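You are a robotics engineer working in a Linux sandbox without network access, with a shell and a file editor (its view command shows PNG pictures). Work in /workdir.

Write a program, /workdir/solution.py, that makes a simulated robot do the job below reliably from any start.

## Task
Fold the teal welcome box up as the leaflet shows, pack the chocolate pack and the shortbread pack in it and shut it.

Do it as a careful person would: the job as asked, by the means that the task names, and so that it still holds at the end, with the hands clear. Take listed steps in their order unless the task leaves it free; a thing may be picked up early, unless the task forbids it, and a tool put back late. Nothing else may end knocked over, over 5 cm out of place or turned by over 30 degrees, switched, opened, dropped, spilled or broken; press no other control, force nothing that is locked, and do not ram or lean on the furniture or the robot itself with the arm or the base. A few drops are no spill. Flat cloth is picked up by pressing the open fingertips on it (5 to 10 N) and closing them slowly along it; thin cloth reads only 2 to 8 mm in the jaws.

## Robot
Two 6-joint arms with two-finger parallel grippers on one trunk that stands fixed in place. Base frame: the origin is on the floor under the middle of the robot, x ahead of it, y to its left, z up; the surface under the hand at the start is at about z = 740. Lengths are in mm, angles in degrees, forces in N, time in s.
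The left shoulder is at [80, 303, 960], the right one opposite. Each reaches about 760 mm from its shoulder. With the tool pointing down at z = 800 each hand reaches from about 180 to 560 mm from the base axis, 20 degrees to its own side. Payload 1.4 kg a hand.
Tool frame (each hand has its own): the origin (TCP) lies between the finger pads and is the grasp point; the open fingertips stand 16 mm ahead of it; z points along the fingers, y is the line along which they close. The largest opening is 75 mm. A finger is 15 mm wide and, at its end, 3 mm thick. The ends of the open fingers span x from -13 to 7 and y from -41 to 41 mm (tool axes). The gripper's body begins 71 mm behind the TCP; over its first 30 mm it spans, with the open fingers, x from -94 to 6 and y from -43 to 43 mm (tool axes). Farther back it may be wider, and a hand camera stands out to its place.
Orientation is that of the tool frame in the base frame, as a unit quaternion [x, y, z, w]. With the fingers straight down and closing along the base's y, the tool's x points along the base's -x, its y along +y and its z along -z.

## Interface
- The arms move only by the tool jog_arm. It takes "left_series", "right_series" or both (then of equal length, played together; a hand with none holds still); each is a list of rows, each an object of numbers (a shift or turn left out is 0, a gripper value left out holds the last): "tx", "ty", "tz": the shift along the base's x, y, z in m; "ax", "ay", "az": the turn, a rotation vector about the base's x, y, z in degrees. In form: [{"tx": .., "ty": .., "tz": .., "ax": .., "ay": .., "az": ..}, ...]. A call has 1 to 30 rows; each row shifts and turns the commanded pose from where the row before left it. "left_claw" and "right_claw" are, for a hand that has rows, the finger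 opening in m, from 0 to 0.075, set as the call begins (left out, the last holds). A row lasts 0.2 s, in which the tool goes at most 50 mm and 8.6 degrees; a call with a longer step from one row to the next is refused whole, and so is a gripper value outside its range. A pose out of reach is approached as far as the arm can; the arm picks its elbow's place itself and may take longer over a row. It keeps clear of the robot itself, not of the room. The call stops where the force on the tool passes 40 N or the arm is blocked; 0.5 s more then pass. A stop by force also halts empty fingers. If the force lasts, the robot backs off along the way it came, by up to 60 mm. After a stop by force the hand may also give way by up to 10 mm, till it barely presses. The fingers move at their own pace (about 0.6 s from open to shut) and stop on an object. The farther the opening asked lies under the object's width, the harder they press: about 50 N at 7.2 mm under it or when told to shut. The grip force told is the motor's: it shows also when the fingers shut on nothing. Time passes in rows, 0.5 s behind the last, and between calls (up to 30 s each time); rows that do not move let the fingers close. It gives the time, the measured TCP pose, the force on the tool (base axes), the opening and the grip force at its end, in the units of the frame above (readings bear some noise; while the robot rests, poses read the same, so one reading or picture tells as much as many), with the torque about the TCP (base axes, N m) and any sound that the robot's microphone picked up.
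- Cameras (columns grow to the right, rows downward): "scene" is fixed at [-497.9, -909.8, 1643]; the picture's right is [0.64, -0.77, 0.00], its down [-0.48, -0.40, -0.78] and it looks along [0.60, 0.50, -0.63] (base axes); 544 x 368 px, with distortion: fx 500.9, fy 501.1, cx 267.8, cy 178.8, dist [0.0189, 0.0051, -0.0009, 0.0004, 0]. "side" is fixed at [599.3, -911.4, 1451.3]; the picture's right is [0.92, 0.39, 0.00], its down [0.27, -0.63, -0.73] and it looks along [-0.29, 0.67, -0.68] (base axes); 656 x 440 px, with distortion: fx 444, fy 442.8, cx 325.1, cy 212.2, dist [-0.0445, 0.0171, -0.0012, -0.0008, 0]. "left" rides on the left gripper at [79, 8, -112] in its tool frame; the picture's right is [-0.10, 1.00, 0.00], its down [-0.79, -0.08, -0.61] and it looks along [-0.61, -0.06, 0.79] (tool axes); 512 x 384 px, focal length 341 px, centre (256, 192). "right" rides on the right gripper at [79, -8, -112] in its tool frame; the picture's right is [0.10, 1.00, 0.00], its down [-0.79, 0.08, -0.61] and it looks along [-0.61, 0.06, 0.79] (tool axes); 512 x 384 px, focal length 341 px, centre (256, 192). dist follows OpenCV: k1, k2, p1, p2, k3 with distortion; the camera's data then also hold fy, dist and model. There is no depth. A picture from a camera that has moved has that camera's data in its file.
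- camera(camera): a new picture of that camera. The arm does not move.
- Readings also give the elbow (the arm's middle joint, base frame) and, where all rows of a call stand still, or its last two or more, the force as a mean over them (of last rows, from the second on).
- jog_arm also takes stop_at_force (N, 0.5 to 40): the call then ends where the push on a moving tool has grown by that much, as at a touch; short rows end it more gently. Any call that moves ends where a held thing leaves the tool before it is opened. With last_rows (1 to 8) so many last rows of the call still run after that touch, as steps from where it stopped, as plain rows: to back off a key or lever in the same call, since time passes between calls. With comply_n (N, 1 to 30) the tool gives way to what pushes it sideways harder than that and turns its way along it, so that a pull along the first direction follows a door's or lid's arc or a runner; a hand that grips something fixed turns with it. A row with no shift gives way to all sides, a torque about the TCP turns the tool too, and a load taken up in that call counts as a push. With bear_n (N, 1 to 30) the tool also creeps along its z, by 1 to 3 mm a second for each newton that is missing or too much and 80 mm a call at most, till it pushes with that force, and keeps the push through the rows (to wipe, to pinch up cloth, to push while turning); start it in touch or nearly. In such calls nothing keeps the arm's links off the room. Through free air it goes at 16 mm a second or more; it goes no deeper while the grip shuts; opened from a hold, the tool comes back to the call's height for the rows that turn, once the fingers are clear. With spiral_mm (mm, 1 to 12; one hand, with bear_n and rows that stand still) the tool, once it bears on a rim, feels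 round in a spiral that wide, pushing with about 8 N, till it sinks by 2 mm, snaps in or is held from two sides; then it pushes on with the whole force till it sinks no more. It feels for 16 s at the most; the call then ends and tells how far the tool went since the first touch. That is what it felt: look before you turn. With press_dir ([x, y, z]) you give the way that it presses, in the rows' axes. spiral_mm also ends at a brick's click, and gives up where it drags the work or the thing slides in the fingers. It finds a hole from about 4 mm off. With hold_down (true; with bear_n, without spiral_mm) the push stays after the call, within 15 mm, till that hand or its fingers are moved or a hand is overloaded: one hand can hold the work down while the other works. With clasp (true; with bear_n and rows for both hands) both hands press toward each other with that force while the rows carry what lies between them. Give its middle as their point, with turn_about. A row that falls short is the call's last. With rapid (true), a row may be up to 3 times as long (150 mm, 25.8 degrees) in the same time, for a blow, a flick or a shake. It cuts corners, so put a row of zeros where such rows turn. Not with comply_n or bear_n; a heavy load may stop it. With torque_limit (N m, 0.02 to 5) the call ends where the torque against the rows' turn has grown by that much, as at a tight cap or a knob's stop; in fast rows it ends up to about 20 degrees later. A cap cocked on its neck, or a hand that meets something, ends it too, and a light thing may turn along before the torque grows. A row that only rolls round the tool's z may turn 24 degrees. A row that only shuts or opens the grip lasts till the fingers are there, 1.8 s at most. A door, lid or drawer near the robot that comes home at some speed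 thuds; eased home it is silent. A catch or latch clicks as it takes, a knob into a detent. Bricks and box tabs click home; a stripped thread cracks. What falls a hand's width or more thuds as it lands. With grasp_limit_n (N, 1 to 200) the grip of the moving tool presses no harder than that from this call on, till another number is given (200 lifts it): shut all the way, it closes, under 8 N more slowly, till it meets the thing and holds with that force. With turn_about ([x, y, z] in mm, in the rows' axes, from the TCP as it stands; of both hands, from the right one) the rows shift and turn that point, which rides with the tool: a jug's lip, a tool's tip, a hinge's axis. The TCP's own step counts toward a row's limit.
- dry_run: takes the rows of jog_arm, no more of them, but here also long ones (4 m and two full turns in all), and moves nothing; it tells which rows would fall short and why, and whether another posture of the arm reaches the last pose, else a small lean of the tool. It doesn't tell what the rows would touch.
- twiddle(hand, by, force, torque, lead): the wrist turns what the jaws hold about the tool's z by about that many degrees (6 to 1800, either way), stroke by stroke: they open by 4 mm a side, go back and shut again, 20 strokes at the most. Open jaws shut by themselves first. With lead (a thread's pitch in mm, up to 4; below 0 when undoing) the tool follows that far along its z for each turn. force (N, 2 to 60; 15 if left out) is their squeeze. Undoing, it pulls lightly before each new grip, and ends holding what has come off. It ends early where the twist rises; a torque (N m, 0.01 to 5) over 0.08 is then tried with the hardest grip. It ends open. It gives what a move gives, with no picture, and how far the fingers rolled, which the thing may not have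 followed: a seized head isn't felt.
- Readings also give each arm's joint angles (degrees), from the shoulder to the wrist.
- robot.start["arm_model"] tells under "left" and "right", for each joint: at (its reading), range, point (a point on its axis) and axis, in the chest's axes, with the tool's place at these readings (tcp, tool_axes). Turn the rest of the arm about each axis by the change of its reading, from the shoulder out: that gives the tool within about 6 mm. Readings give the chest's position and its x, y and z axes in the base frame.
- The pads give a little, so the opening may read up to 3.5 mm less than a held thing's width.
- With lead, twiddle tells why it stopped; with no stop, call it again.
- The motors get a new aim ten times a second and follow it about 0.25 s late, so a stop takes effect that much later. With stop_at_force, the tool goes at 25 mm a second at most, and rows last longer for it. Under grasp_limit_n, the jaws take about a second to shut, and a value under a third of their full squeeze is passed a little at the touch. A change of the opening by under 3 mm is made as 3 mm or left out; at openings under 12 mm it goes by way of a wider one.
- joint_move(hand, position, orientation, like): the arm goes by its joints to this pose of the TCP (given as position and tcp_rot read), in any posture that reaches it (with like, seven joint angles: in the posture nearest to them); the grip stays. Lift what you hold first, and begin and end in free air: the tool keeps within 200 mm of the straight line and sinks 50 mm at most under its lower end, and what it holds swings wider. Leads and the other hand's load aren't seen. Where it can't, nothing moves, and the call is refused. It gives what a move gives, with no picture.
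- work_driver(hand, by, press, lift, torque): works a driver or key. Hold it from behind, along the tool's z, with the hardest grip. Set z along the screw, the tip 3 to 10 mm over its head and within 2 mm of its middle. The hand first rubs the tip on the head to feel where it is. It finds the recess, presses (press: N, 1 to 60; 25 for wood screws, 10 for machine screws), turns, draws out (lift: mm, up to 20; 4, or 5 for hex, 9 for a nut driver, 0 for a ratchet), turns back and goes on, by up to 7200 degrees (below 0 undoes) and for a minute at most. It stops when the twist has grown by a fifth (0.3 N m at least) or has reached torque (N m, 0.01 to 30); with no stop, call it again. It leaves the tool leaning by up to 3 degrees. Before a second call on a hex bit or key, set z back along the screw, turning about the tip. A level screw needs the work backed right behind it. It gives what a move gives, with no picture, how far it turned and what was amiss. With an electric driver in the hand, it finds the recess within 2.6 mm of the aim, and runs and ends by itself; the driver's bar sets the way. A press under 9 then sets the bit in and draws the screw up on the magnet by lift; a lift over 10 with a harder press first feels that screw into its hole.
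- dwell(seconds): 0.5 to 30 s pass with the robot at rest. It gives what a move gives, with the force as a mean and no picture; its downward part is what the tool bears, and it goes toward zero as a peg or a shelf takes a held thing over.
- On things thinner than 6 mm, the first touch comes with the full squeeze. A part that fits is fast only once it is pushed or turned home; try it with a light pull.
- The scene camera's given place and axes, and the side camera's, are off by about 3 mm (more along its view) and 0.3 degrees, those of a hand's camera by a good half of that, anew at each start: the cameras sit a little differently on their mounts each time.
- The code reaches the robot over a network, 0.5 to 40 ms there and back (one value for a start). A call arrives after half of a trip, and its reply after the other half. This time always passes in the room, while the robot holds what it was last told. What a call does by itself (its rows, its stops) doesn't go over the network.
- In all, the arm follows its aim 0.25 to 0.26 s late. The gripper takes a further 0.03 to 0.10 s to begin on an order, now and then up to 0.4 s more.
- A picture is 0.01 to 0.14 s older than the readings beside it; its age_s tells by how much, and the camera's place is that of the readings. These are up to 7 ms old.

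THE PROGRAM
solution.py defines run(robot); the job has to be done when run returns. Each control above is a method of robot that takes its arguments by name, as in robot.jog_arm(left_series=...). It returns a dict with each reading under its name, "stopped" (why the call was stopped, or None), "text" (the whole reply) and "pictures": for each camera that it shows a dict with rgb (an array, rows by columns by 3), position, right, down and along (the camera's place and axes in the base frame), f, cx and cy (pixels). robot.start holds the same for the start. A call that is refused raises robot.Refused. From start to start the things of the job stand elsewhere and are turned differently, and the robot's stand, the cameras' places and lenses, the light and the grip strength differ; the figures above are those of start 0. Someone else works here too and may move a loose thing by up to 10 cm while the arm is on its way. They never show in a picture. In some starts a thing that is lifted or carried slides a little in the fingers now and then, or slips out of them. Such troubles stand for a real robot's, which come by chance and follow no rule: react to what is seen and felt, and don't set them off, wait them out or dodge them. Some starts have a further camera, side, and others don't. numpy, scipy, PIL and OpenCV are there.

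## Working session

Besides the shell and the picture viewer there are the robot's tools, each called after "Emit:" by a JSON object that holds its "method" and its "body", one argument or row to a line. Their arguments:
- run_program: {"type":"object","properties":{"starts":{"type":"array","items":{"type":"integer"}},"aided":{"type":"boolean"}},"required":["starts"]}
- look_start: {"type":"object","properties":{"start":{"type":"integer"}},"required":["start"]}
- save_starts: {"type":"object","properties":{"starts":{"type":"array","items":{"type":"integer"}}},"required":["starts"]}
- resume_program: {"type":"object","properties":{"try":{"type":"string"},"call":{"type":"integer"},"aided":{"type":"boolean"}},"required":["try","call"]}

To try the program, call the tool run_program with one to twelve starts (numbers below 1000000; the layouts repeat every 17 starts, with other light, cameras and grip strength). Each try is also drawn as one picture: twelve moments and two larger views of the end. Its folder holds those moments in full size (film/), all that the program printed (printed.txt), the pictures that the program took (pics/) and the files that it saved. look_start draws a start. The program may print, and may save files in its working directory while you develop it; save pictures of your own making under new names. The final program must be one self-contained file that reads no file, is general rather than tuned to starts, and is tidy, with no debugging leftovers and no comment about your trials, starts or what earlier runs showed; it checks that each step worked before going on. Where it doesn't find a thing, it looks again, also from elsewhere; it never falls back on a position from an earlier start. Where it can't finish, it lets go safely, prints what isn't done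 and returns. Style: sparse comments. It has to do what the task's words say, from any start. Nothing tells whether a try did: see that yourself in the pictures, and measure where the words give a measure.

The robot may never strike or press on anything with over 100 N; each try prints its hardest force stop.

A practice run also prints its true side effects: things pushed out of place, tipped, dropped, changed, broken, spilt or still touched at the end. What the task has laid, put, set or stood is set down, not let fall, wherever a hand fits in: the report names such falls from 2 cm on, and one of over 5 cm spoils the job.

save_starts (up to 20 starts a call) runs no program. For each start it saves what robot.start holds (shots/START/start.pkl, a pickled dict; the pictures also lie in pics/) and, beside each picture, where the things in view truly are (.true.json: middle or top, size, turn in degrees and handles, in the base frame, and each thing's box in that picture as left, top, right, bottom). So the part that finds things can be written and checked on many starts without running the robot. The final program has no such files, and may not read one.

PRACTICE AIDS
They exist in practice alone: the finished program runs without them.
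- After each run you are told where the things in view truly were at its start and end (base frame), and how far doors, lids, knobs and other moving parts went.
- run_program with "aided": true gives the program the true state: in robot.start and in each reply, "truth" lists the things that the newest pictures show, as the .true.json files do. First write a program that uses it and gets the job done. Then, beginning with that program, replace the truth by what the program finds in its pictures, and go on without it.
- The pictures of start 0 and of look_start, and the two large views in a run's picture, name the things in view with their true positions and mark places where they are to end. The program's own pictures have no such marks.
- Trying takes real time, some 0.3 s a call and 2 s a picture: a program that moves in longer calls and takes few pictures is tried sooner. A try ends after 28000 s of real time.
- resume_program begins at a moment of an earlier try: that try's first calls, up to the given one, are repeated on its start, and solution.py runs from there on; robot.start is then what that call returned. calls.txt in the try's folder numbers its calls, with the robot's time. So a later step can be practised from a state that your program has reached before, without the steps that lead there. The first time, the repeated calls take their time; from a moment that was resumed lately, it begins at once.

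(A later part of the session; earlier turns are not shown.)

```bash
cd /workdir/dev; ls -la; wc -l *.py; cat kin.py arm.py
```

```text
total 140
drwxr-xr-x 2 agent agent  4096 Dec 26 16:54 .
drwxr-xr-x 7 agent agent  4096 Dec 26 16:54 ..
-rw-r--r-- 1 agent agent   978 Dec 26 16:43 a1.py
-rw-r--r-- 1 agent agent  1487 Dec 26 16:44 a2.py
-rw-r--r-- 1 agent agent  1912 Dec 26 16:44 a3.py
-rw-r--r-- 1 agent agent  2390 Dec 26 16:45 a4.py
-rw-r--r-- 1 agent agent  1948 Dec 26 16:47 a5.py
-rw-r--r-- 1 agent agent  9521 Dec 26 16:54 arm.py
-rw-r--r-- 1 agent agent  4612 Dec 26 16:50 box.py
-rw-r--r-- 1 agent agent  4249 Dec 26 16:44 box0.py
-rwxr-xr-x 1 agent agent   248 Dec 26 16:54 build.sh
-rw-r--r-- 1 agent agent  2127 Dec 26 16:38 e1.py
-rw-r--r-- 1 agent agent  2119 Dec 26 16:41 e2.py
-rw-r--r-- 1 agent agent  1010 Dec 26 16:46 e3.py
-rw-r--r-- 1 agent agent  2525 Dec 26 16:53 geo.py
-rw-r--r-- 1 agent agent  3755 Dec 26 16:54 harness.py
-rw-r--r-- 1 agent agent  6221 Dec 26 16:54 job.py
-rw-r--r-- 1 agent agent  1132 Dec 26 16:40 k0.py
-rw-r--r-- 1 agent agent  2740 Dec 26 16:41 kin.py
-rw-r--r-- 1 agent agent   620 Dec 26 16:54 o1.py
-rw-r--r-- 1 agent agent  3756 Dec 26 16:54 plan.py
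-rw-r--r-- 1 agent agent  2699 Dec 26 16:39 rect.py
-rw-r--r-- 1 agent agent 14230 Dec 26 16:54 see.py
-rw-r--r-- 1 agent agent  1725 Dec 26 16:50 t1.py
-rw-r--r-- 1 agent agent  1020 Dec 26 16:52 t2.py
-rw-r--r-- 1 agent agent  1704 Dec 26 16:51 x0.py
-rw-r--r-- 1 agent agent  2427 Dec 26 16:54 x1.py
   23 a1.py
   24 a2.py
   28 a3.py
   26 a4.py
   24 a5.py
  217 arm.py
   97 box.py
   68 box0.py
   44 e1.py
   47 e2.py
   22 e3.py
   43 geo.py
   57 harness.py
  133 job.py
   24 k0.py
   92 kin.py
   14 o1.py
   93 plan.py
   49 rect.py
  303 see.py
   28 t1.py
   17 t2.py
   29 x0.py
   39 x1.py
 1541 total
import numpy as np
import cv2
from scipy.spatial.transform import Rotation as Rot

TABLE = 740.0
SIGN = {'left': 1.0, 'right': -1.0}
Q_LO = np.radians([-148, -88, -88, -88, -88, -118])
Q_HI = np.radians([148, 118, 85, 88, 88, 118])
TOOL0 = np.array([[0, 0, 1], [0, 1, 0], [-1, 0, 0.0]])
DOWN = np.diag([-1.0, 1, -1])


def rx(a):
    c, s = np.cos(a), np.sin(a)
    return np.array([[1, 0, 0], [0, c, -s], [0, s, c]])


def ry(a):
    c, s = np.cos(a), np.sin(a)
    return np.array([[c, 0, s], [0, 1, 0], [-s, 0, c]])


def rz(a):
    c, s = np.cos(a), np.sin(a)
    return np.array([[c, -s, 0], [s, c, 0], [0, 0, 1]])


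def rot(v):
    return cv2.Rodrigues(np.asarray(v, float))[0]


def rotvec(R):
    return Rot.from_matrix(R).as_rotvec()


def unit(v):
    v = np.asarray(v, float)
    return v / np.linalg.norm(v)


def chain(hand, q):
    """Joint origins, joint axes and the tool pose for six joint angles."""
    p0 = np.array([60.0, 300 * SIGN[hand], 960])
    R0 = rz(q[0])
    p1 = p0 + 20 * R0[:, 0]
    R1 = R0 @ ry(q[1])
    p2 = p1 + 264 * R1[:, 2]
    R2 = R1 @ ry(q[2])
    p3 = p2 + R2 @ [245, 0, 60]
    R3 = R2 @ ry(q[3])
    p4 = p3 + 74 * R3[:, 0]
    R4 = R3 @ rz(q[4])
    R5 = R4 @ rx(q[5])
    axes = np.array([R0[:, 2], R0[:, 1], R0[:, 1], R0[:, 1], R3[:, 2], R4[:, 0]])
    return np.array([p0, p1, p2, p3, p4, p4]), axes, p4 + R5 @ [166.3, 0, -44], R5 @ TOOL0


def fk(hand, q):
    return chain(hand, q)[2:]


def ik(hand, p, R):
    """Joint angles for a tool pose, and the least distance to a joint limit in radians."""
    w = p - 44 * R[:, 0] - 166.3 * R[:, 2] - [60, 300 * SIGN[hand], 960]
    q0 = np.arctan2(w[1], w[0])
    B = rz(q0).T
    w, M = B @ w, B @ R @ TOOL0.T
    q4 = np.arcsin(np.clip(M[1, 0], -1, 1))
    pitch = np.arctan2(-M[2, 0], M[0, 0])
    if pitch < -np.pi / 2:
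        pitch += 2 * np.pi
    N = (ry(pitch) @ rz(q4)).T @ M
    q5 = np.arctan2(N[2, 1], N[1, 1])
    x, z = w[0] - 20 - 74 * np.cos(pitch), w[2] + 74 * np.sin(pitch)
    a, b, d = 264.0, np.hypot(245, 60), np.hypot(x, z)
    bend = np.arccos(np.clip((d * d - a * a - b * b) / (2 * a * b), -1, 1))
    q1 = np.arctan2(x, z) - np.arctan2(b * np.sin(bend), a + b * np.cos(bend))
    q2 = bend - np.arctan2(245, 60)
    q = np.array([q0, q1, q2, pitch - q1 - q2, q4, q5])
    margin = min((q - Q_LO).min(), (Q_HI - q).min(), (a + b - 4 - d) / 100)
    return q, margin


def read_pose(reply, hand):
    return (np.array(reply[hand + '_position'], float),
            Rot.from_quat(reply[hand + '_tcp_rot']).as_matrix())


def read_joints(reply, hand):
    j = np.radians(reply[hand + '_joint angles'])
    s = SIGN[hand]
    return np.array([-s * j[0], j[1], j[3] - np.pi / 2, j[4], s * (j[5] - np.pi / 2), -s * j[6]])
from kin import *
from functools import lru_cache

# ---------------------------------------------------------------- arms

RAD = np.pi / 180
# Calibration: joint zeros, base shift, base tilt, sag, backlash, link lengths, camera shift and turn.
CAL_MEAN = np.r_[np.zeros(11), np.array([0.05, 0, 0.5, 0.5]) * RAD, np.full(6, -0.1 * RAD), np.zeros(10)]
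CAL_SD = np.r_[np.array([2, 1.5, 1.5, 3.5, 3.5, 3.5]) * RAD, 10, 10, 10, 0.5 * RAD, 0.5 * RAD,
               np.array([0.12, 0.12, 0.6, 0.6]) * RAD, np.full(6, 0.08 * RAD), 1.5, 1.5, 1.5, 1.5,
               1.2, 1.2, 1.2, np.full(3, 0.2 * RAD)]
STIFF = np.array([80, 80, 80, 10, 10, 10.0])
LAG = np.array([0.48, 1.7, 0.85, 1.15, 1.2, 0.72]) * RAD
SAG = np.array([0, -0.1, 0.8, -0.15, 0, 0]) * RAD


def gravity(hand, q):
    return joint_loads(hand, tuple(q))


@lru_cache(8)
def joint_loads(hand, q):
    o, axes, _, R = chain(hand, q)
    centres = np.array([(o[1] + o[2]) / 2, (o[2] + o[3]) / 2, (o[3] + o[4]) / 2,
                        o[4] + 20 * R[:, 2], o[4] + 75 * R[:, 2]])
    weight = np.array([14.4, 9.6, 4.6, 3.9, 6.9]) / 1000
    lever = [weight[max(j - 1, 0):] @ (centres[max(j - 1, 0):] - o[j]) for j in range(6)]
    return np.array([a[1] * m[0] - a[0] * m[1] for a, m in zip(axes, lever)])


def jacobian(hand, q):
    o, axes, p, _ = chain(hand, q)
    return np.vstack([np.cross(axes, p - o).T, axes.T])


def real_fk(hand, q, cal, way=0.0):
    """The true tool pose at the motor readings q, the joints having last moved in the sense of way."""
    load = gravity(hand, q)
    q = q + cal[:6] + cal[15:21] * way
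    q[1:5] += cal[11:15] * load[1:5]
    R = rx(cal[9]) @ ry(cal[10]) @ rz(q[0])
    p = np.array([60, 300 * SIGN[hand], 960]) + cal[6:9] + 20 * R[:, 0]
    R = R @ ry(q[1])
    p = p + (264 + cal[21]) * R[:, 2]
    R = R @ ry(q[2])
    p = p + R @ [245 + cal[22], 0, 60]
    R = R @ ry(q[3])
    p = p + (74 + cal[23]) * R[:, 0]
    R = R @ rz(q[4]) @ rx(q[5])
    return p + R @ [166.3 + cal[24], 0, -44], R @ TOOL0


def finger_points(width, side):
    """Convex pieces of one finger, in the tool frame."""
    levels = [(16, -5, 3), (0, -20, 6.5), (-40, -57, 20), (-58, -94, 27), (-72, -94, 27)]
    rings = [[(x, side * (width / 2 + y), z) for x in (6.5, x0) for y in (0, thick)] for z, x0, thick in levels]
    return [np.array(a + b, float) for a, b in zip(rings, rings[1:])]


def cuboid(lo, hi):
    return np.array([(x, y, z) for x in (lo[0], hi[0]) for y in (lo[1], hi[1]) for z in (lo[2], hi[2])], float)


def hand_pieces(width):
    half = max(45, width / 2 + 27)
    return finger_points(width, 1) + finger_points(width, -1) + [
        cuboid((-94, -half, -101), (7, half, -60)), cuboid((-80, -32, -200), (-13, 32, -101)),
        cuboid((-15, -14, -131), (75, 14, -117)), cuboid((72, -24, -142), (106, 24, -106))]


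class Arm:
    def __init__(self, hand, start):
        self.hand = hand
        self.cal = CAL_MEAN.copy()
        self.lag, self.sag = LAG.copy(), SAG.copy()
        self.cmd = read_pose(start, hand)
        self.synced = True
        self.read(start)
        self.aim, self.push, self.strain = self.q.copy(), np.zeros(6), np.zeros(6)
        p, R = self.cmd
        cam = start['pictures'][hand]
        self.mount = (R.T @ (cam['position'] - p), R.T @ camera_axes(cam))

    def read(self, reply):
        self.q = ik(self.hand, *read_pose(reply, self.hand))[0]
        self.width = reply[self.hand + '_width']
        self.force = np.array(reply[self.hand + '_wrist_force'])
        self.way = np.clip((ik(self.hand, *self.cmd)[0] + self.sag - self.q) / (0.3 * self.lag), -1, 1)

    def pose(self):
        return real_fk(self.hand, self.q, self.cal, self.way)

    def camera(self, cal):
        p, R = real_fk(self.hand, self.q, cal, self.way)
        return p + R @ (self.mount[0] + cal[25:28]), R @ rot(cal[28:31]) @ self.mount[1]

    def solve(self, p, R):
        """Motor angles that bring the true tool to this pose, and their margin."""
        pn, Rn = np.array(p, float), R
        for _ in range(4):
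            q = ik(self.hand, pn, Rn)[0]
            pt, Rt = real_fk(self.hand, q, self.cal)
            pn, Rn = pn + p - pt, R @ Rt.T @ Rn
        return ik(self.hand, pn, Rn)

    def command(self, q, force=None):
        """The command that leads the joints to q against their friction, with a push of the tool on top."""
        strain = np.zeros(6) if force is None else jacobian(self.hand, q)[:3].T @ force / 1000 / STIFF
        self.push = np.clip(self.push + (q + strain - self.aim - self.strain) / (0.08 * RAD), -1, 1)
        self.aim, self.strain = q, strain
        return np.clip(q + strain + self.lag * self.push - self.sag, Q_LO + 0.02, Q_HI - 0.02)

    def row(self, q):
        p, R = fk(self.hand, q)
        step = np.r_[(p - self.cmd[0]) / 1000, np.degrees(rotvec(R @ self.cmd[1].T))]
        self.cmd = (p, R)
        return step


def camera_axes(cam):
    return Rot.from_matrix(np.c_[cam['right'], cam['down'], cam['along']]).as_matrix()


def between(a, b, t):
    return a[0] + (np.asarray(b[0], float) - a[0]) * t, rot(rotvec(b[1] @ a[1].T) * t) @ a[1]


def line(a, b, step=25.0, turn=5.0):
    """Poses from a (left out) to b, at most step mm and turn degrees apart."""
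    n = max(np.linalg.norm(np.subtract(b[0], a[0])) / step, np.linalg.norm(rotvec(b[1] @ a[1].T)) / RAD / turn, 1)
    n = int(np.ceil(n))
    return [between(a, b, (k + 1) / n) for k in range(n)]


class Rig:
    """Both arms, moved by true tool poses."""

    def __init__(self, robot):
        self.robot = robot
        self.arms = {h: Arm(h, robot.start) for h in SIGN}
        self.heard = ''

    def take(self, reply):
        for arm in self.arms.values():
            if arm.hand + '_position' in reply:
                arm.read(reply)
        self.heard += ' '.join(s for s in reply['text'].split('\n') if 'sound' in s or 'heard' in s)
        return reply

    def sync(self, arm):
        p, R = fk(arm.hand, arm.q)
        arm.cmd, arm.synced = (p, R), True
        arm.aim, arm.push, arm.strain = arm.q.copy(), np.zeros(6), np.zeros(6)
        self.take(self.robot.joint_move(hand=arm.hand, position=p.tolist(),
                                        orientation=Rot.from_matrix(R).as_quat().tolist()))

    def play(self, commands, claws=None, rest=1, **options):
        """Send joint commands, a list for each hand; those of two hands are played together."""
        n = max(len(c) for c in commands.values())
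        steps = {h: [] for h in commands}
        for k in range(n):
            new = {h: self.arms[h].row(c[min(k, len(c) - 1)]) for h, c in commands.items()}
            parts = int(np.ceil(max(max(np.linalg.norm(s[:3]) / 0.048, np.linalg.norm(s[3:]) / 8.4, 1e-9)
                                    for s in new.values())))
            for h, s in new.items():
                steps[h] += [s / parts] * parts
        for h in steps:
            steps[h] += [np.zeros(6)] * rest
        for k in range(0, len(next(iter(steps.values()))), 30):
            args = {h + '_series': [dict(zip(('tx', 'ty', 'tz', 'ax', 'ay', 'az'), map(float, s))) for s in rows[k:k + 30]]
                    for h, rows in steps.items()}
            args.update({h + '_claw': w / 1000 for h, w in (claws or {}).items()})
            reply = self.take(self.robot.jog_arm(**args, **options))
            if reply['stopped'] or 'out of reach' in reply['text']:
                for h in commands:
                    self.arms[h].synced = False
                return False
        return True

    def follow(self, paths, claws=None, force=None, rest=1, **options):
        """Lead the hands through true poses, one each row."""
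        commands = {}
        for h, path in paths.items():
            arm = self.arms[h]
            if not arm.synced:
                self.sync(arm)
            commands[h] = [arm.command(arm.solve(*pose[:2])[0], pose[2] if len(pose) > 2 else (force or {}).get(h))
                           for pose in path]
        return self.play(commands, claws, rest, **options)

    def target(self, hand):
        arm = self.arms[hand]
        return real_fk(hand, arm.aim if arm.synced else arm.q, arm.cal)

    def go(self, hand, p, R, step=25.0, turn=5.0, claw=None, force=None, rest=1, **options):
        return self.follow({hand: line(self.target(hand), (p, R), step, turn)}, None if claw is None else {hand: claw},
                           {hand: force}, rest, **options)

    def grip(self, hand, width, rows=3, **options):
        return self.play({hand: [ik(hand, *self.arms[hand].cmd)[0]]}, {hand: width}, rows - 1, **options)

    def settle(self, hand, p, R, within=1.0, tries=4):
        """Bring a free hand to the pose by its readings, joint by joint."""
        arm = self.arms[hand]
        goal = arm.solve(p, R)[0]
        reach = np.linalg.norm(jacobian(hand, goal)[:3], axis=0).clip(100)
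        for _ in range(tries):
            if np.linalg.norm(arm.pose()[0] - p) < within:
                break
            error = goal - arm.cal[15:21] * arm.way - arm.q
            now = ik(hand, *arm.cmd)[0]
            held = (now + arm.sag - arm.q) * np.sign(error)
            moves = np.abs(error) * reach > 0.4 * within
            nudge = np.where(held > 0.5 * arm.lag, now + error, goal - arm.sag + 0.85 * arm.lag * np.sign(error))
            arm.aim, arm.push = goal, np.where(moves, np.sign(error), arm.push)
            self.play({hand: [np.where(moves, nudge, now)]})
        return np.linalg.norm(arm.pose()[0] - p)
```

```bash
cd /workdir/dev; cat box.py see.py
```

```text
from arm import *

# ---------------------------------------------------------------- the box

HALF = 1.35
FLOOR = TABLE + HALF


def mirrored(points):
    return [(-x, y) for x, y in points][::-1]


def make_panels():
    """Name: parent, a point of the crease, the crease's axis, outline on the flat blank (x right, y to the lid)."""
    def both(half):
        return half + mirrored(half)
    panels = {
        'base': (None, None, None, both([(91.5, -81.5), (91.5, 81.5)])),
        'front': ('base', (0, -81.5), (-1, 0), both([(92, -130.7), (92, -81.5)])),
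        'top': ('front', (0, -130.7), (-1, 0), both([(88.5, -137.4), (88.5, -130.7)])),
        'inner': ('top', (0, -137.4), (-1, 0),
                  both([(34, -185.5), (35, -188.6), (66, -188.6), (67, -185.5), (86, -185.5), (88.5, -137.4)])),
        'back': ('base', (0, 81.5), (1, 0), both([(91, 81.5), (91, 130.6)])),
        'lid': ('back', (0, 130.6), (1, 0), both([(87.2, 130.6), (87.2, 283.7)])),
        'flap': ('lid', (0, 283.7), (1, 0), both([(82.3, 283.7), (71, 324.5)]))}
    halves = {
        'side': ('base', (91.5, 0), (0, -1), [(91.5, -78.3), (140.7, -78.3), (140.7, 78.3), (91.5, 78.3)]),
        'front ear': ('side', (0, -78.3), (-1, 0), [(95, -139), (129, -139), (138.7, -118.2), (138.7, -78.3), (95, -78.3)]),
        'back ear': ('side', (0, 78.3), (1, 0), [(95, 78.3), (138.7, 78.3), (138.7, 114), (129, 135), (95, 135)]),
        'wing': ('lid', (87.2, 0), (0, -1),
                 [(87.2, 137.3), (99.6, 141), (110.2, 152), (120.4, 168), (128, 182), (128, 262), (87.2, 277.3)])}
    for sign, mark in ((1, '+'), (-1, '-')):
        for name, (parent, at, axis, outline) in halves.items():
            panels[name + mark] = (parent + mark if parent == 'side' else parent, (sign * at[0], at[1]),
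                                   (axis[0], sign * axis[1]), outline if sign > 0 else mirrored(outline))
    return panels


PANELS = make_panels()
NAMES = list(PANELS)
CREASES = NAMES[1:]
OUTLINES = [np.array([(x, y, 0.0) for x, y in PANELS[n][3]]) for n in NAMES]
MOVED_BY = np.zeros((len(NAMES), len(CREASES)), bool)
for _k, _name in enumerate(CREASES):
    MOVED_BY[_k + 1] = MOVED_BY[NAMES.index(PANELS[_name][0])]
    MOVED_BY[_k + 1, _k] = True


def panel_frames(place, angles):
    """Rotation and shift of each panel from the flat blank to the room; place is x, y and yaw."""
    Rs, ts = [rz(place[2])], [np.array([place[0], place[1], FLOOR])]
    for name, angle in zip(CREASES, angles):
        parent, at, axis, _ = PANELS[name]
        k, at = NAMES.index(parent), np.array([*at, 0.0])
        turn = rot(np.array([*axis, 0.0]) * angle)
        Rs.append(Rs[k] @ turn)
        ts.append(ts[k] + Rs[k] @ (at - turn @ at))
    return np.array(Rs), np.array(ts)


def edge_samples(step=5.0):
    """Points on the panels' edges: panel, point, outward normal, and the crease that the edge lies on or -1."""
    out = []
    for k, outline in enumerate(OUTLINES):
        for a, b in zip(outline, np.roll(outline, -1, 0)):
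            length = np.linalg.norm(b - a)
            along = (b - a) / length
            normal = np.array([along[1], -along[0], 0])
            crease = -1
            for c, name in enumerate(CREASES):
                parent, at, axis, _ = PANELS[name]
                on_line = all(abs((e[0] - at[0]) * axis[1] - (e[1] - at[1]) * axis[0]) < 0.01 for e in (a, b))
                if on_line and NAMES[k] in (name, parent):
                    crease = c
            if length > 11:
                out += [(k, a + along * t, normal, crease) for t in np.linspace(3, length - 3, int(length / step))]
    return [np.array(column) for column in zip(*out)]


EDGE_PANEL, EDGE_POINT, EDGE_NORMAL, EDGE_CREASE = edge_samples()
BLANK = np.full((560, 320), -1, np.int16)
for _k, _outline in enumerate(OUTLINES):
    cv2.fillPoly(BLANK, [np.int32(np.round((_outline[:, :2] + [160, 210]) * 16))], _k, shift=4)


def first_hit(origin, rays, Rs, ts, skip=None):
    """Along rays from one point: the multiple of the ray at which it first meets a panel, and that panel."""
    best, which = np.full(len(rays), np.inf), np.full(len(rays), -1)
    for k in range(len(NAMES)):
        o, d = (origin - ts[k]) @ Rs[k], rays @ Rs[k]
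        s = -o[2] / np.where(np.abs(d[:, 2]) < 1e-9, 1e-9, d[:, 2])
        cell = np.clip(np.round(o[:2] + s[:, None] * d[:, :2] + [160, 210]), 0, [319, 559]).astype(int)
        hit = (s > 0) & (s < best) & (BLANK[cell[:, 1], cell[:, 0]] == k)
        if skip is not None:
            hit &= skip != k
        best[hit], which[hit] = s[hit], k
    return best, which
from box import *

# ---------------------------------------------------------------- pictures


class View:
    """A picture with its camera."""

    def __init__(self, picture, C=None, R=None):
        self.C = np.array(picture['position'], float) if C is None else C
        self.R = camera_axes(picture) if R is None else R
        self.focal = np.array([picture['f'], picture.get('fy', picture['f'])])
        self.centre = np.array([picture['cx'], picture['cy']])
        self.dist = np.array(picture.get('dist', np.zeros(5)), float)
        self.rgb = cv2.GaussianBlur(picture['rgb'].astype(np.float32), (0, 0), 0.7)
        self.size = np.array(self.rgb.shape[1::-1])
        red, green = self.rgb[..., 0], self.rgb[..., 1]
        self.teal = (green - red) / (green + red + 6)
        self.hidden = np.zeros(red.shape, np.uint8)

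    def project(self, points):
        d = (points - self.C) @ self.R
        depth = d[..., 2]
        xy = d[..., :2] / np.maximum(depth, 1.0)[..., None]
        if self.dist.any():
            k1, k2, p1, p2, _ = self.dist
            x, y = xy[..., 0], xy[..., 1]
            r = np.minimum(x * x + y * y, 1.5)
            k = 1 + k1 * r + k2 * r * r
            xy = np.stack([x * k + 2 * p1 * x * y + p2 * (r + 2 * x * x),
                           y * k + p1 * (r + 2 * y * y) + 2 * p2 * x * y], -1)
        return xy * self.focal + self.centre, depth

    def rays(self, uv):
        xy = (np.asarray(uv, float) - self.centre) / self.focal
        if self.dist.any():
            xy = cv2.undistortPoints(xy.reshape(-1, 1, 2), np.eye(3), self.dist).reshape(xy.shape)
        return np.concatenate([xy, np.ones(xy.shape[:-1] + (1,))], -1) @ self.R.T

    def on_plane(self, uv, z):
        rays = self.rays(uv)
        return self.C + rays * (z - self.C[2]) / np.minimum(rays[..., 2:], -1e-3)

    def inside(self, uv, depth, border=3):
        return (depth > 20) & (uv > border).all(-1) & (uv < self.size - border).all(-1)

    def fill(self, image, points, value=1, offset=0, hull=False):
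        """Paint a polygon or a convex body, cut off before the camera."""
        depth = (points - self.C) @ self.R[:, 2] - 15
        n = len(points)
        pairs = [(i, j) for i in range(n) for j in range(n) if i != j] if hull and depth.min() < 0 else \
            [(i, (i + 1) % n) for i in range(n)]
        kept = []
        for i, j in pairs:
            if depth[i] > 0:
                kept.append(points[i])
            if depth[i] * depth[j] < 0:
                kept.append(points[i] + (points[j] - points[i]) * depth[i] / (depth[i] - depth[j]))
        if len(kept) > 2:
            uv = np.int32(np.clip(self.project(np.array(kept))[0] + offset - 0.5, -3e4, 3e4) * 8)
            cv2.fillPoly(image, [cv2.convexHull(uv) if hull else uv], value, shift=3)

    def hide_arms(self, arms, own=None):
        self.hidden[:] = 0
        for hand, arm in arms.items():
            mask = np.zeros_like(self.hidden)
            p, R = arm.pose()
            pieces = hand_pieces(arm.width)
            for piece in pieces[:-3] if hand == own else pieces:
                self.fill(mask, piece @ R.T + p, hull=True)
            if hand != own:
                joints = chain(hand, arm.q)[0]
                ball = cuboid([-42] * 3, [42] * 3)
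                for a, b in zip(joints[:4], joints[1:5]):
                    self.fill(mask, np.vstack([a + ball, b + ball]), hull=True)
            self.hidden |= cv2.dilate(mask, np.ones((9, 9), np.uint8))
        if own is None:
            self.fill(self.hidden, PLATFORM, hull=True)


PLATFORM = cuboid((-130, -420, 850), (125, 420, 900))


def sample(image, uv):
    flat = (uv.reshape(-1, uv.shape[-2], 2) - 0.5).astype(np.float32)
    out = cv2.remap(image, flat[..., 0], flat[..., 1], cv2.INTER_LINEAR, borderMode=cv2.BORDER_REPLICATE)
    return out.reshape(uv.shape[:-1] + image.shape[2:])


def silhouette(view, Rs, ts, pad=0):
    image = np.zeros(tuple(view.size[::-1] + 2 * pad), np.uint8)
    for outline, R, t in zip(OUTLINES, Rs, ts):
        view.fill(image, outline @ R.T + t, offset=pad)
    return image


def teal_level(view):
    strong = view.teal[(view.teal > 0.2) & (view.hidden == 0)]
    return 0.5 * np.median(strong) if len(strong) > 200 else 0.18


def turn_camera_onto_box(view, place, angles, pad=72):
    """Turn a poorly known camera so that the model covers the teal in its picture."""
    Rs, ts = panel_frames(place, angles)
    votes = np.where(view.hidden > 0, 0, np.where(view.teal > teal_level(view), 1, -1)).astype(np.float32)
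    votes = cv2.resize(votes, None, fx=0.25, fy=0.25, interpolation=cv2.INTER_AREA)
    start, best = view.R, (-np.inf, view.R)
    for roll in np.arange(-9, 10, 3) * RAD:
        view.R = start @ rz(roll)
        model = cv2.resize(np.float32(silhouette(view, Rs, ts, pad)), None, fx=0.25, fy=0.25, interpolation=cv2.INTER_AREA)
        score = cv2.matchTemplate(model, votes, cv2.TM_CCORR)
        score -= 0.03 * ((np.indices(score.shape) - pad // 4) ** 2).sum(0)
        _, value, _, at = cv2.minMaxLoc(score)
        if value > best[0]:
            shift = (np.array(at) * 4 - pad) / view.focal
            best = (value, view.R @ ry(shift[0]) @ rx(-shift[1]))
    view.R = best[1]


def visible_edges(view, place, angles):
    """The model's edge points that the camera should see, and how they shift with the unknowns."""
    Rs, ts = panel_frames(place, angles)
    use = (EDGE_CREASE < 0) | (np.abs(angles[EDGE_CREASE]) > 0.5)
    panel, crease = EDGE_PANEL[use], EDGE_CREASE[use]
    point = np.einsum('nij,nj->ni', Rs[panel], EDGE_POINT[use]) + ts[panel]
    normal, face = np.einsum('nij,nj->ni', Rs[panel], EDGE_NORMAL[use]), Rs[panel][:, :, 2]
    ray = point - view.C
    out = np.cross(ray, np.cross(face, normal))
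    out /= np.linalg.norm(out, axis=1)[:, None] + 1e-9
    out *= np.sign((out * normal).sum(1))[:, None]
    lean = (out * face).sum(1)
    point = point + HALF * np.where((crease < 0)[:, None], np.sign(lean)[:, None] * face, out)
    uv, depth = view.project(point)
    keep = view.inside(uv, depth, 5) & (np.abs(lean) < 0.985)
    panel, crease, point, out, uv, depth = (a[keep] for a in (panel, crease, point, out, uv, depth))
    ray = point - view.C
    span = np.linalg.norm(ray, axis=1)
    pixel = (depth / view.focal[0])[:, None]
    clear = first_hit(view.C, ray - out * (HALF + 2 * pixel), Rs, ts, panel)[0] > 1 - 3 / span
    clear &= first_hit(view.C, ray, Rs, ts, panel)[0] > 1 - 6 / span
    behind = np.minimum(first_hit(view.C, ray + out * 1.5 * pixel, Rs, ts)[0],
                        first_hit(view.C, ray + out * 5 * pixel, Rs, ts)[0])
    outer = np.isinf(behind)
    keep = clear & (outer | ((behind - 1) * span > 8))
    panel, point, out, uv, outer = (a[keep] for a in (panel, point, out, uv, outer))
    slope = np.stack([view.project(point + 0.1 * e)[0] - uv for e in np.eye(3)], -1) * 10
    tangent = np.einsum('nij,nj->ni', slope, np.cross(out, point - view.C))
    n = np.c_[tangent[:, 1], -tangent[:, 0]]
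    n /= np.linalg.norm(n, axis=1)[:, None] + 1e-9
    n *= np.sign((np.einsum('nij,nj->ni', slope, out) * n).sum(1))[:, None]
    g = np.einsum('ni,nij->nj', n, slope)
    J = np.zeros((len(uv), 9 + len(CREASES)))
    J[:, :3], J[:, 3:6] = -g, -np.cross(point - view.C, g)
    J[:, 6:8], J[:, 8] = g[:, :2], np.cross(point - ts[0], g)[:, 2]
    for c, name in enumerate(CREASES):
        _, at, axis, _ = PANELS[name]
        arm = point - Rs[c + 1] @ [*at, 0] - ts[c + 1]
        J[:, 9 + c] = MOVED_BY[panel, c] * (np.cross(arm, g) @ (Rs[c + 1] @ [*axis, 0]))
    return uv, n, outer, J, panel


def find_edges(view, uv, n, outer, reach):
    """Offset along n to the picture's edge near each point, and whether there is one."""
    far = int(np.ceil(reach.max())) + 4
    s = np.arange(-far, far + 0.1, 0.5)
    spots = uv[:, None] + n[:, None] * s[:, None]
    red, teal = sample(view.rgb[..., 0], spots), sample(view.teal, spots)
    bad = (sample(view.hidden, spots) > 0) | ~view.inside(spots, 100, 1)
    s, level = s[6:-6], teal_level(view)
    step = red[:, 7:-5] - red[:, 5:-7]
    valid = (teal[:, :-12] > level) & (teal[:, 12:] < 0.8 * level) & ~bad[:, :-12] & ~bad[:, 12:]
    score = np.where(valid & (np.abs(s) <= reach[:, None]), step / (red[:, 6:-6] + 10), 0)
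    score *= 1 - 0.4 * np.minimum(np.abs(s) / reach[:, None], 1)
    k = score.argmax(1)
    weight = np.maximum(step, 0) ** 2 * (np.abs(np.arange(len(s)) - k[:, None]) <= 4)
    return (weight * s).sum(1) / (weight.sum(1) + 1e-9), outer & (score.max(1) > 0.08)


class Belief:
    """Joint Gaussian estimate of both arms' calibration, the fixed cameras, the box's place and its creases."""
    SLOT = {'left': slice(0, 31), 'right': slice(31, 62), 'scene': slice(62, 68), 'side': slice(68, 74)}
    BOX = slice(74, 77 + len(CREASES))

    def __init__(self, arms):
        self.arms = arms
        fixed = np.r_[3, 3, 3, np.full(3, 0.3 * RAD)]
        self.x = np.r_[CAL_MEAN, CAL_MEAN, np.zeros(15 + len(CREASES))]
        self.P = np.diag(np.r_[CAL_SD, CAL_SD, fixed, fixed, 10, 10, 0.05, np.full(len(CREASES), 1e-3)] ** 2)

    @property
    def place(self):
        return self.x[74:77]

    @property
    def angles(self):
        return self.x[77:]

    def angle(self, name):
        return self.angles[CREASES.index(name)] / RAD

    def loosen(self, mm=0.0, turn=0.0):
        self.P[[74, 75, 76], [74, 75, 76]] += np.array([mm, mm, turn * RAD]) ** 2

    def expect(self, name, degrees, spread):
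        k = 77 + CREASES.index(name)
        self.x[k], self.P[k], self.P[:, k] = degrees * RAD, 0, 0
        self.P[k, k] = (spread * RAD) ** 2

    def camera(self, name, picture, values):
        if name in self.arms:
            return self.arms[name].camera(values)
        return picture['position'] + values[:3], rot(values[3:]) @ camera_axes(picture)

    def view(self, name, picture):
        view = View(picture, *self.camera(name, picture, self.x[self.SLOT[name]]))
        view.hide_arms(self.arms, name if name in self.arms else None)
        return view

    def sensitivity(self, name, picture):
        """How the camera's pose, the box's place and the creases follow from the state."""
        slot = self.SLOT[name]
        C0, R0 = self.camera(name, picture, self.x[slot])
        A = np.zeros((9 + len(CREASES), len(self.x)))
        A[6:, self.BOX] = np.eye(3 + len(CREASES))
        for k in range(slot.start, slot.stop):
            values = self.x[slot].copy()
            values[k - slot.start] += 1e-4
            C, R = self.camera(name, picture, values)
            D = R @ R0.T
            A[:6, k] = np.r_[C - C0, D[2, 1], D[0, 2], D[1, 0]] * 1e4
        return A

    def update(self, name, picture):
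        """Fit the model to a picture. Returns the view and the share of the expected edges that was found."""
        view = self.view(name, picture)
        C0, R0, box0 = view.C, view.R, self.x[self.BOX].copy()
        A = self.sensitivity(name, picture)
        S = A @ self.P @ A.T
        vague = np.sqrt(np.trace(S[3:6, 3:6]))
        if name in self.arms:
            S[:6, :6] += np.diag(np.r_[np.full(3, 0.6 + 150 * vague ** 2), np.full(3, 0.12 * RAD + 0.3 * vague ** 2)] ** 2)
        else:
            S[:6, :6] += np.diag(np.r_[np.full(3, 0.2), np.full(3, 0.02 * RAD)] ** 2)
        y = np.zeros(len(S))
        if vague > 1.5 * RAD:
            turn_camera_onto_box(view, box0[:3], box0[3:])
            y[3:6] = rotvec(view.R @ R0.T)
        prior, share, after = np.linalg.inv(S), 0.0, S
        for limit in (22, 16, 11, 7, 5, 3, 2.5):
            view.C, view.R = C0 + y[:3], rot(y[3:6]) @ R0
            uv, n, outer, J, _ = visible_edges(view, box0[:3] + y[6:9], box0[3:] + y[9:])
            if len(uv) < 10:
                return view, 0.0
            reach = np.clip(3.5 * np.sqrt(((J @ S) * J).sum(1)), 2.5, limit)
            offset, found = find_edges(view, uv, n, outer, reach)
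            move = np.zeros(len(y))
            for _ in range(3):
                weight = found / (1 + ((offset - J @ move) / (0.25 * reach)) ** 2) / (0.6 + 0.1 * reach) ** 2
                after = np.linalg.inv(J.T @ (J * weight[:, None]) + prior)
                move = after @ (J.T @ (weight * offset) - prior @ y)
            y += move
            shown = outer & (sample(view.hidden, (uv + 4 * n)[:, None])[:, 0] == 0)
            good = found & (np.abs(offset - J @ move) < 1.2)
            share = good.sum() / max(shown.sum(), 20)
        view.C, view.R = C0 + y[:3], rot(y[3:6]) @ R0
        view.marks = (uv, good, outer, y @ prior @ y)
        if share > 0.5:
            K = self.P @ A.T @ prior
            self.x += K @ y
            self.P -= K @ (S - after) @ K.T
            self.P = (self.P + self.P.T) / 2
            for hand, arm in self.arms.items():
                arm.cal = self.x[self.SLOT[hand]].copy()
        return view, share


GRID_ORIGIN, GRID_STEP, GRID_SHAPE = np.array([-100.0, -900.0]), 4.0, (300, 420)


def table_grid(z=TABLE):
    cells = np.indices(GRID_SHAPE).transpose(1, 2, 0) * GRID_STEP + GRID_ORIGIN
    return np.concatenate([cells, np.full(GRID_SHAPE + (1,), z)], -1)


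def find_blank(views):
    """Place of the flat blank from pictures of the table, and the share of it that shows teal."""
    votes = np.zeros(GRID_SHAPE, np.float32)
    for view in views:
        uv, depth = view.project(table_grid())
        seen = view.inside(uv, depth) & (sample(view.hidden, uv) == 0)
        votes += seen * np.where(sample(view.teal, uv) > teal_level(view), 1, -1)
    votes = np.pad(np.clip(votes, -1, 1), 90)
    best = (-np.inf, None, 1)
    for yaw in np.arange(0, 360, 3) * RAD:
        model = np.zeros((181, 181), np.float32)
        for outline in OUTLINES:
            cv2.fillPoly(model, [np.int32(((outline @ rz(yaw).T)[:, 1::-1] / GRID_STEP + 90) * 8)], 1, shift=3)
        area = model.sum()
        model -= 0.5 * (cv2.dilate(model, np.ones((9, 9), np.uint8)) - model)
        _, value, _, at = cv2.minMaxLoc(cv2.matchTemplate(votes, model, cv2.TM_CCORR))
        if value > best[0]:
            best = (value, np.r_[GRID_ORIGIN + GRID_STEP * np.array(at[::-1]), yaw], area)
    return best[1], best[0] / best[2]
```

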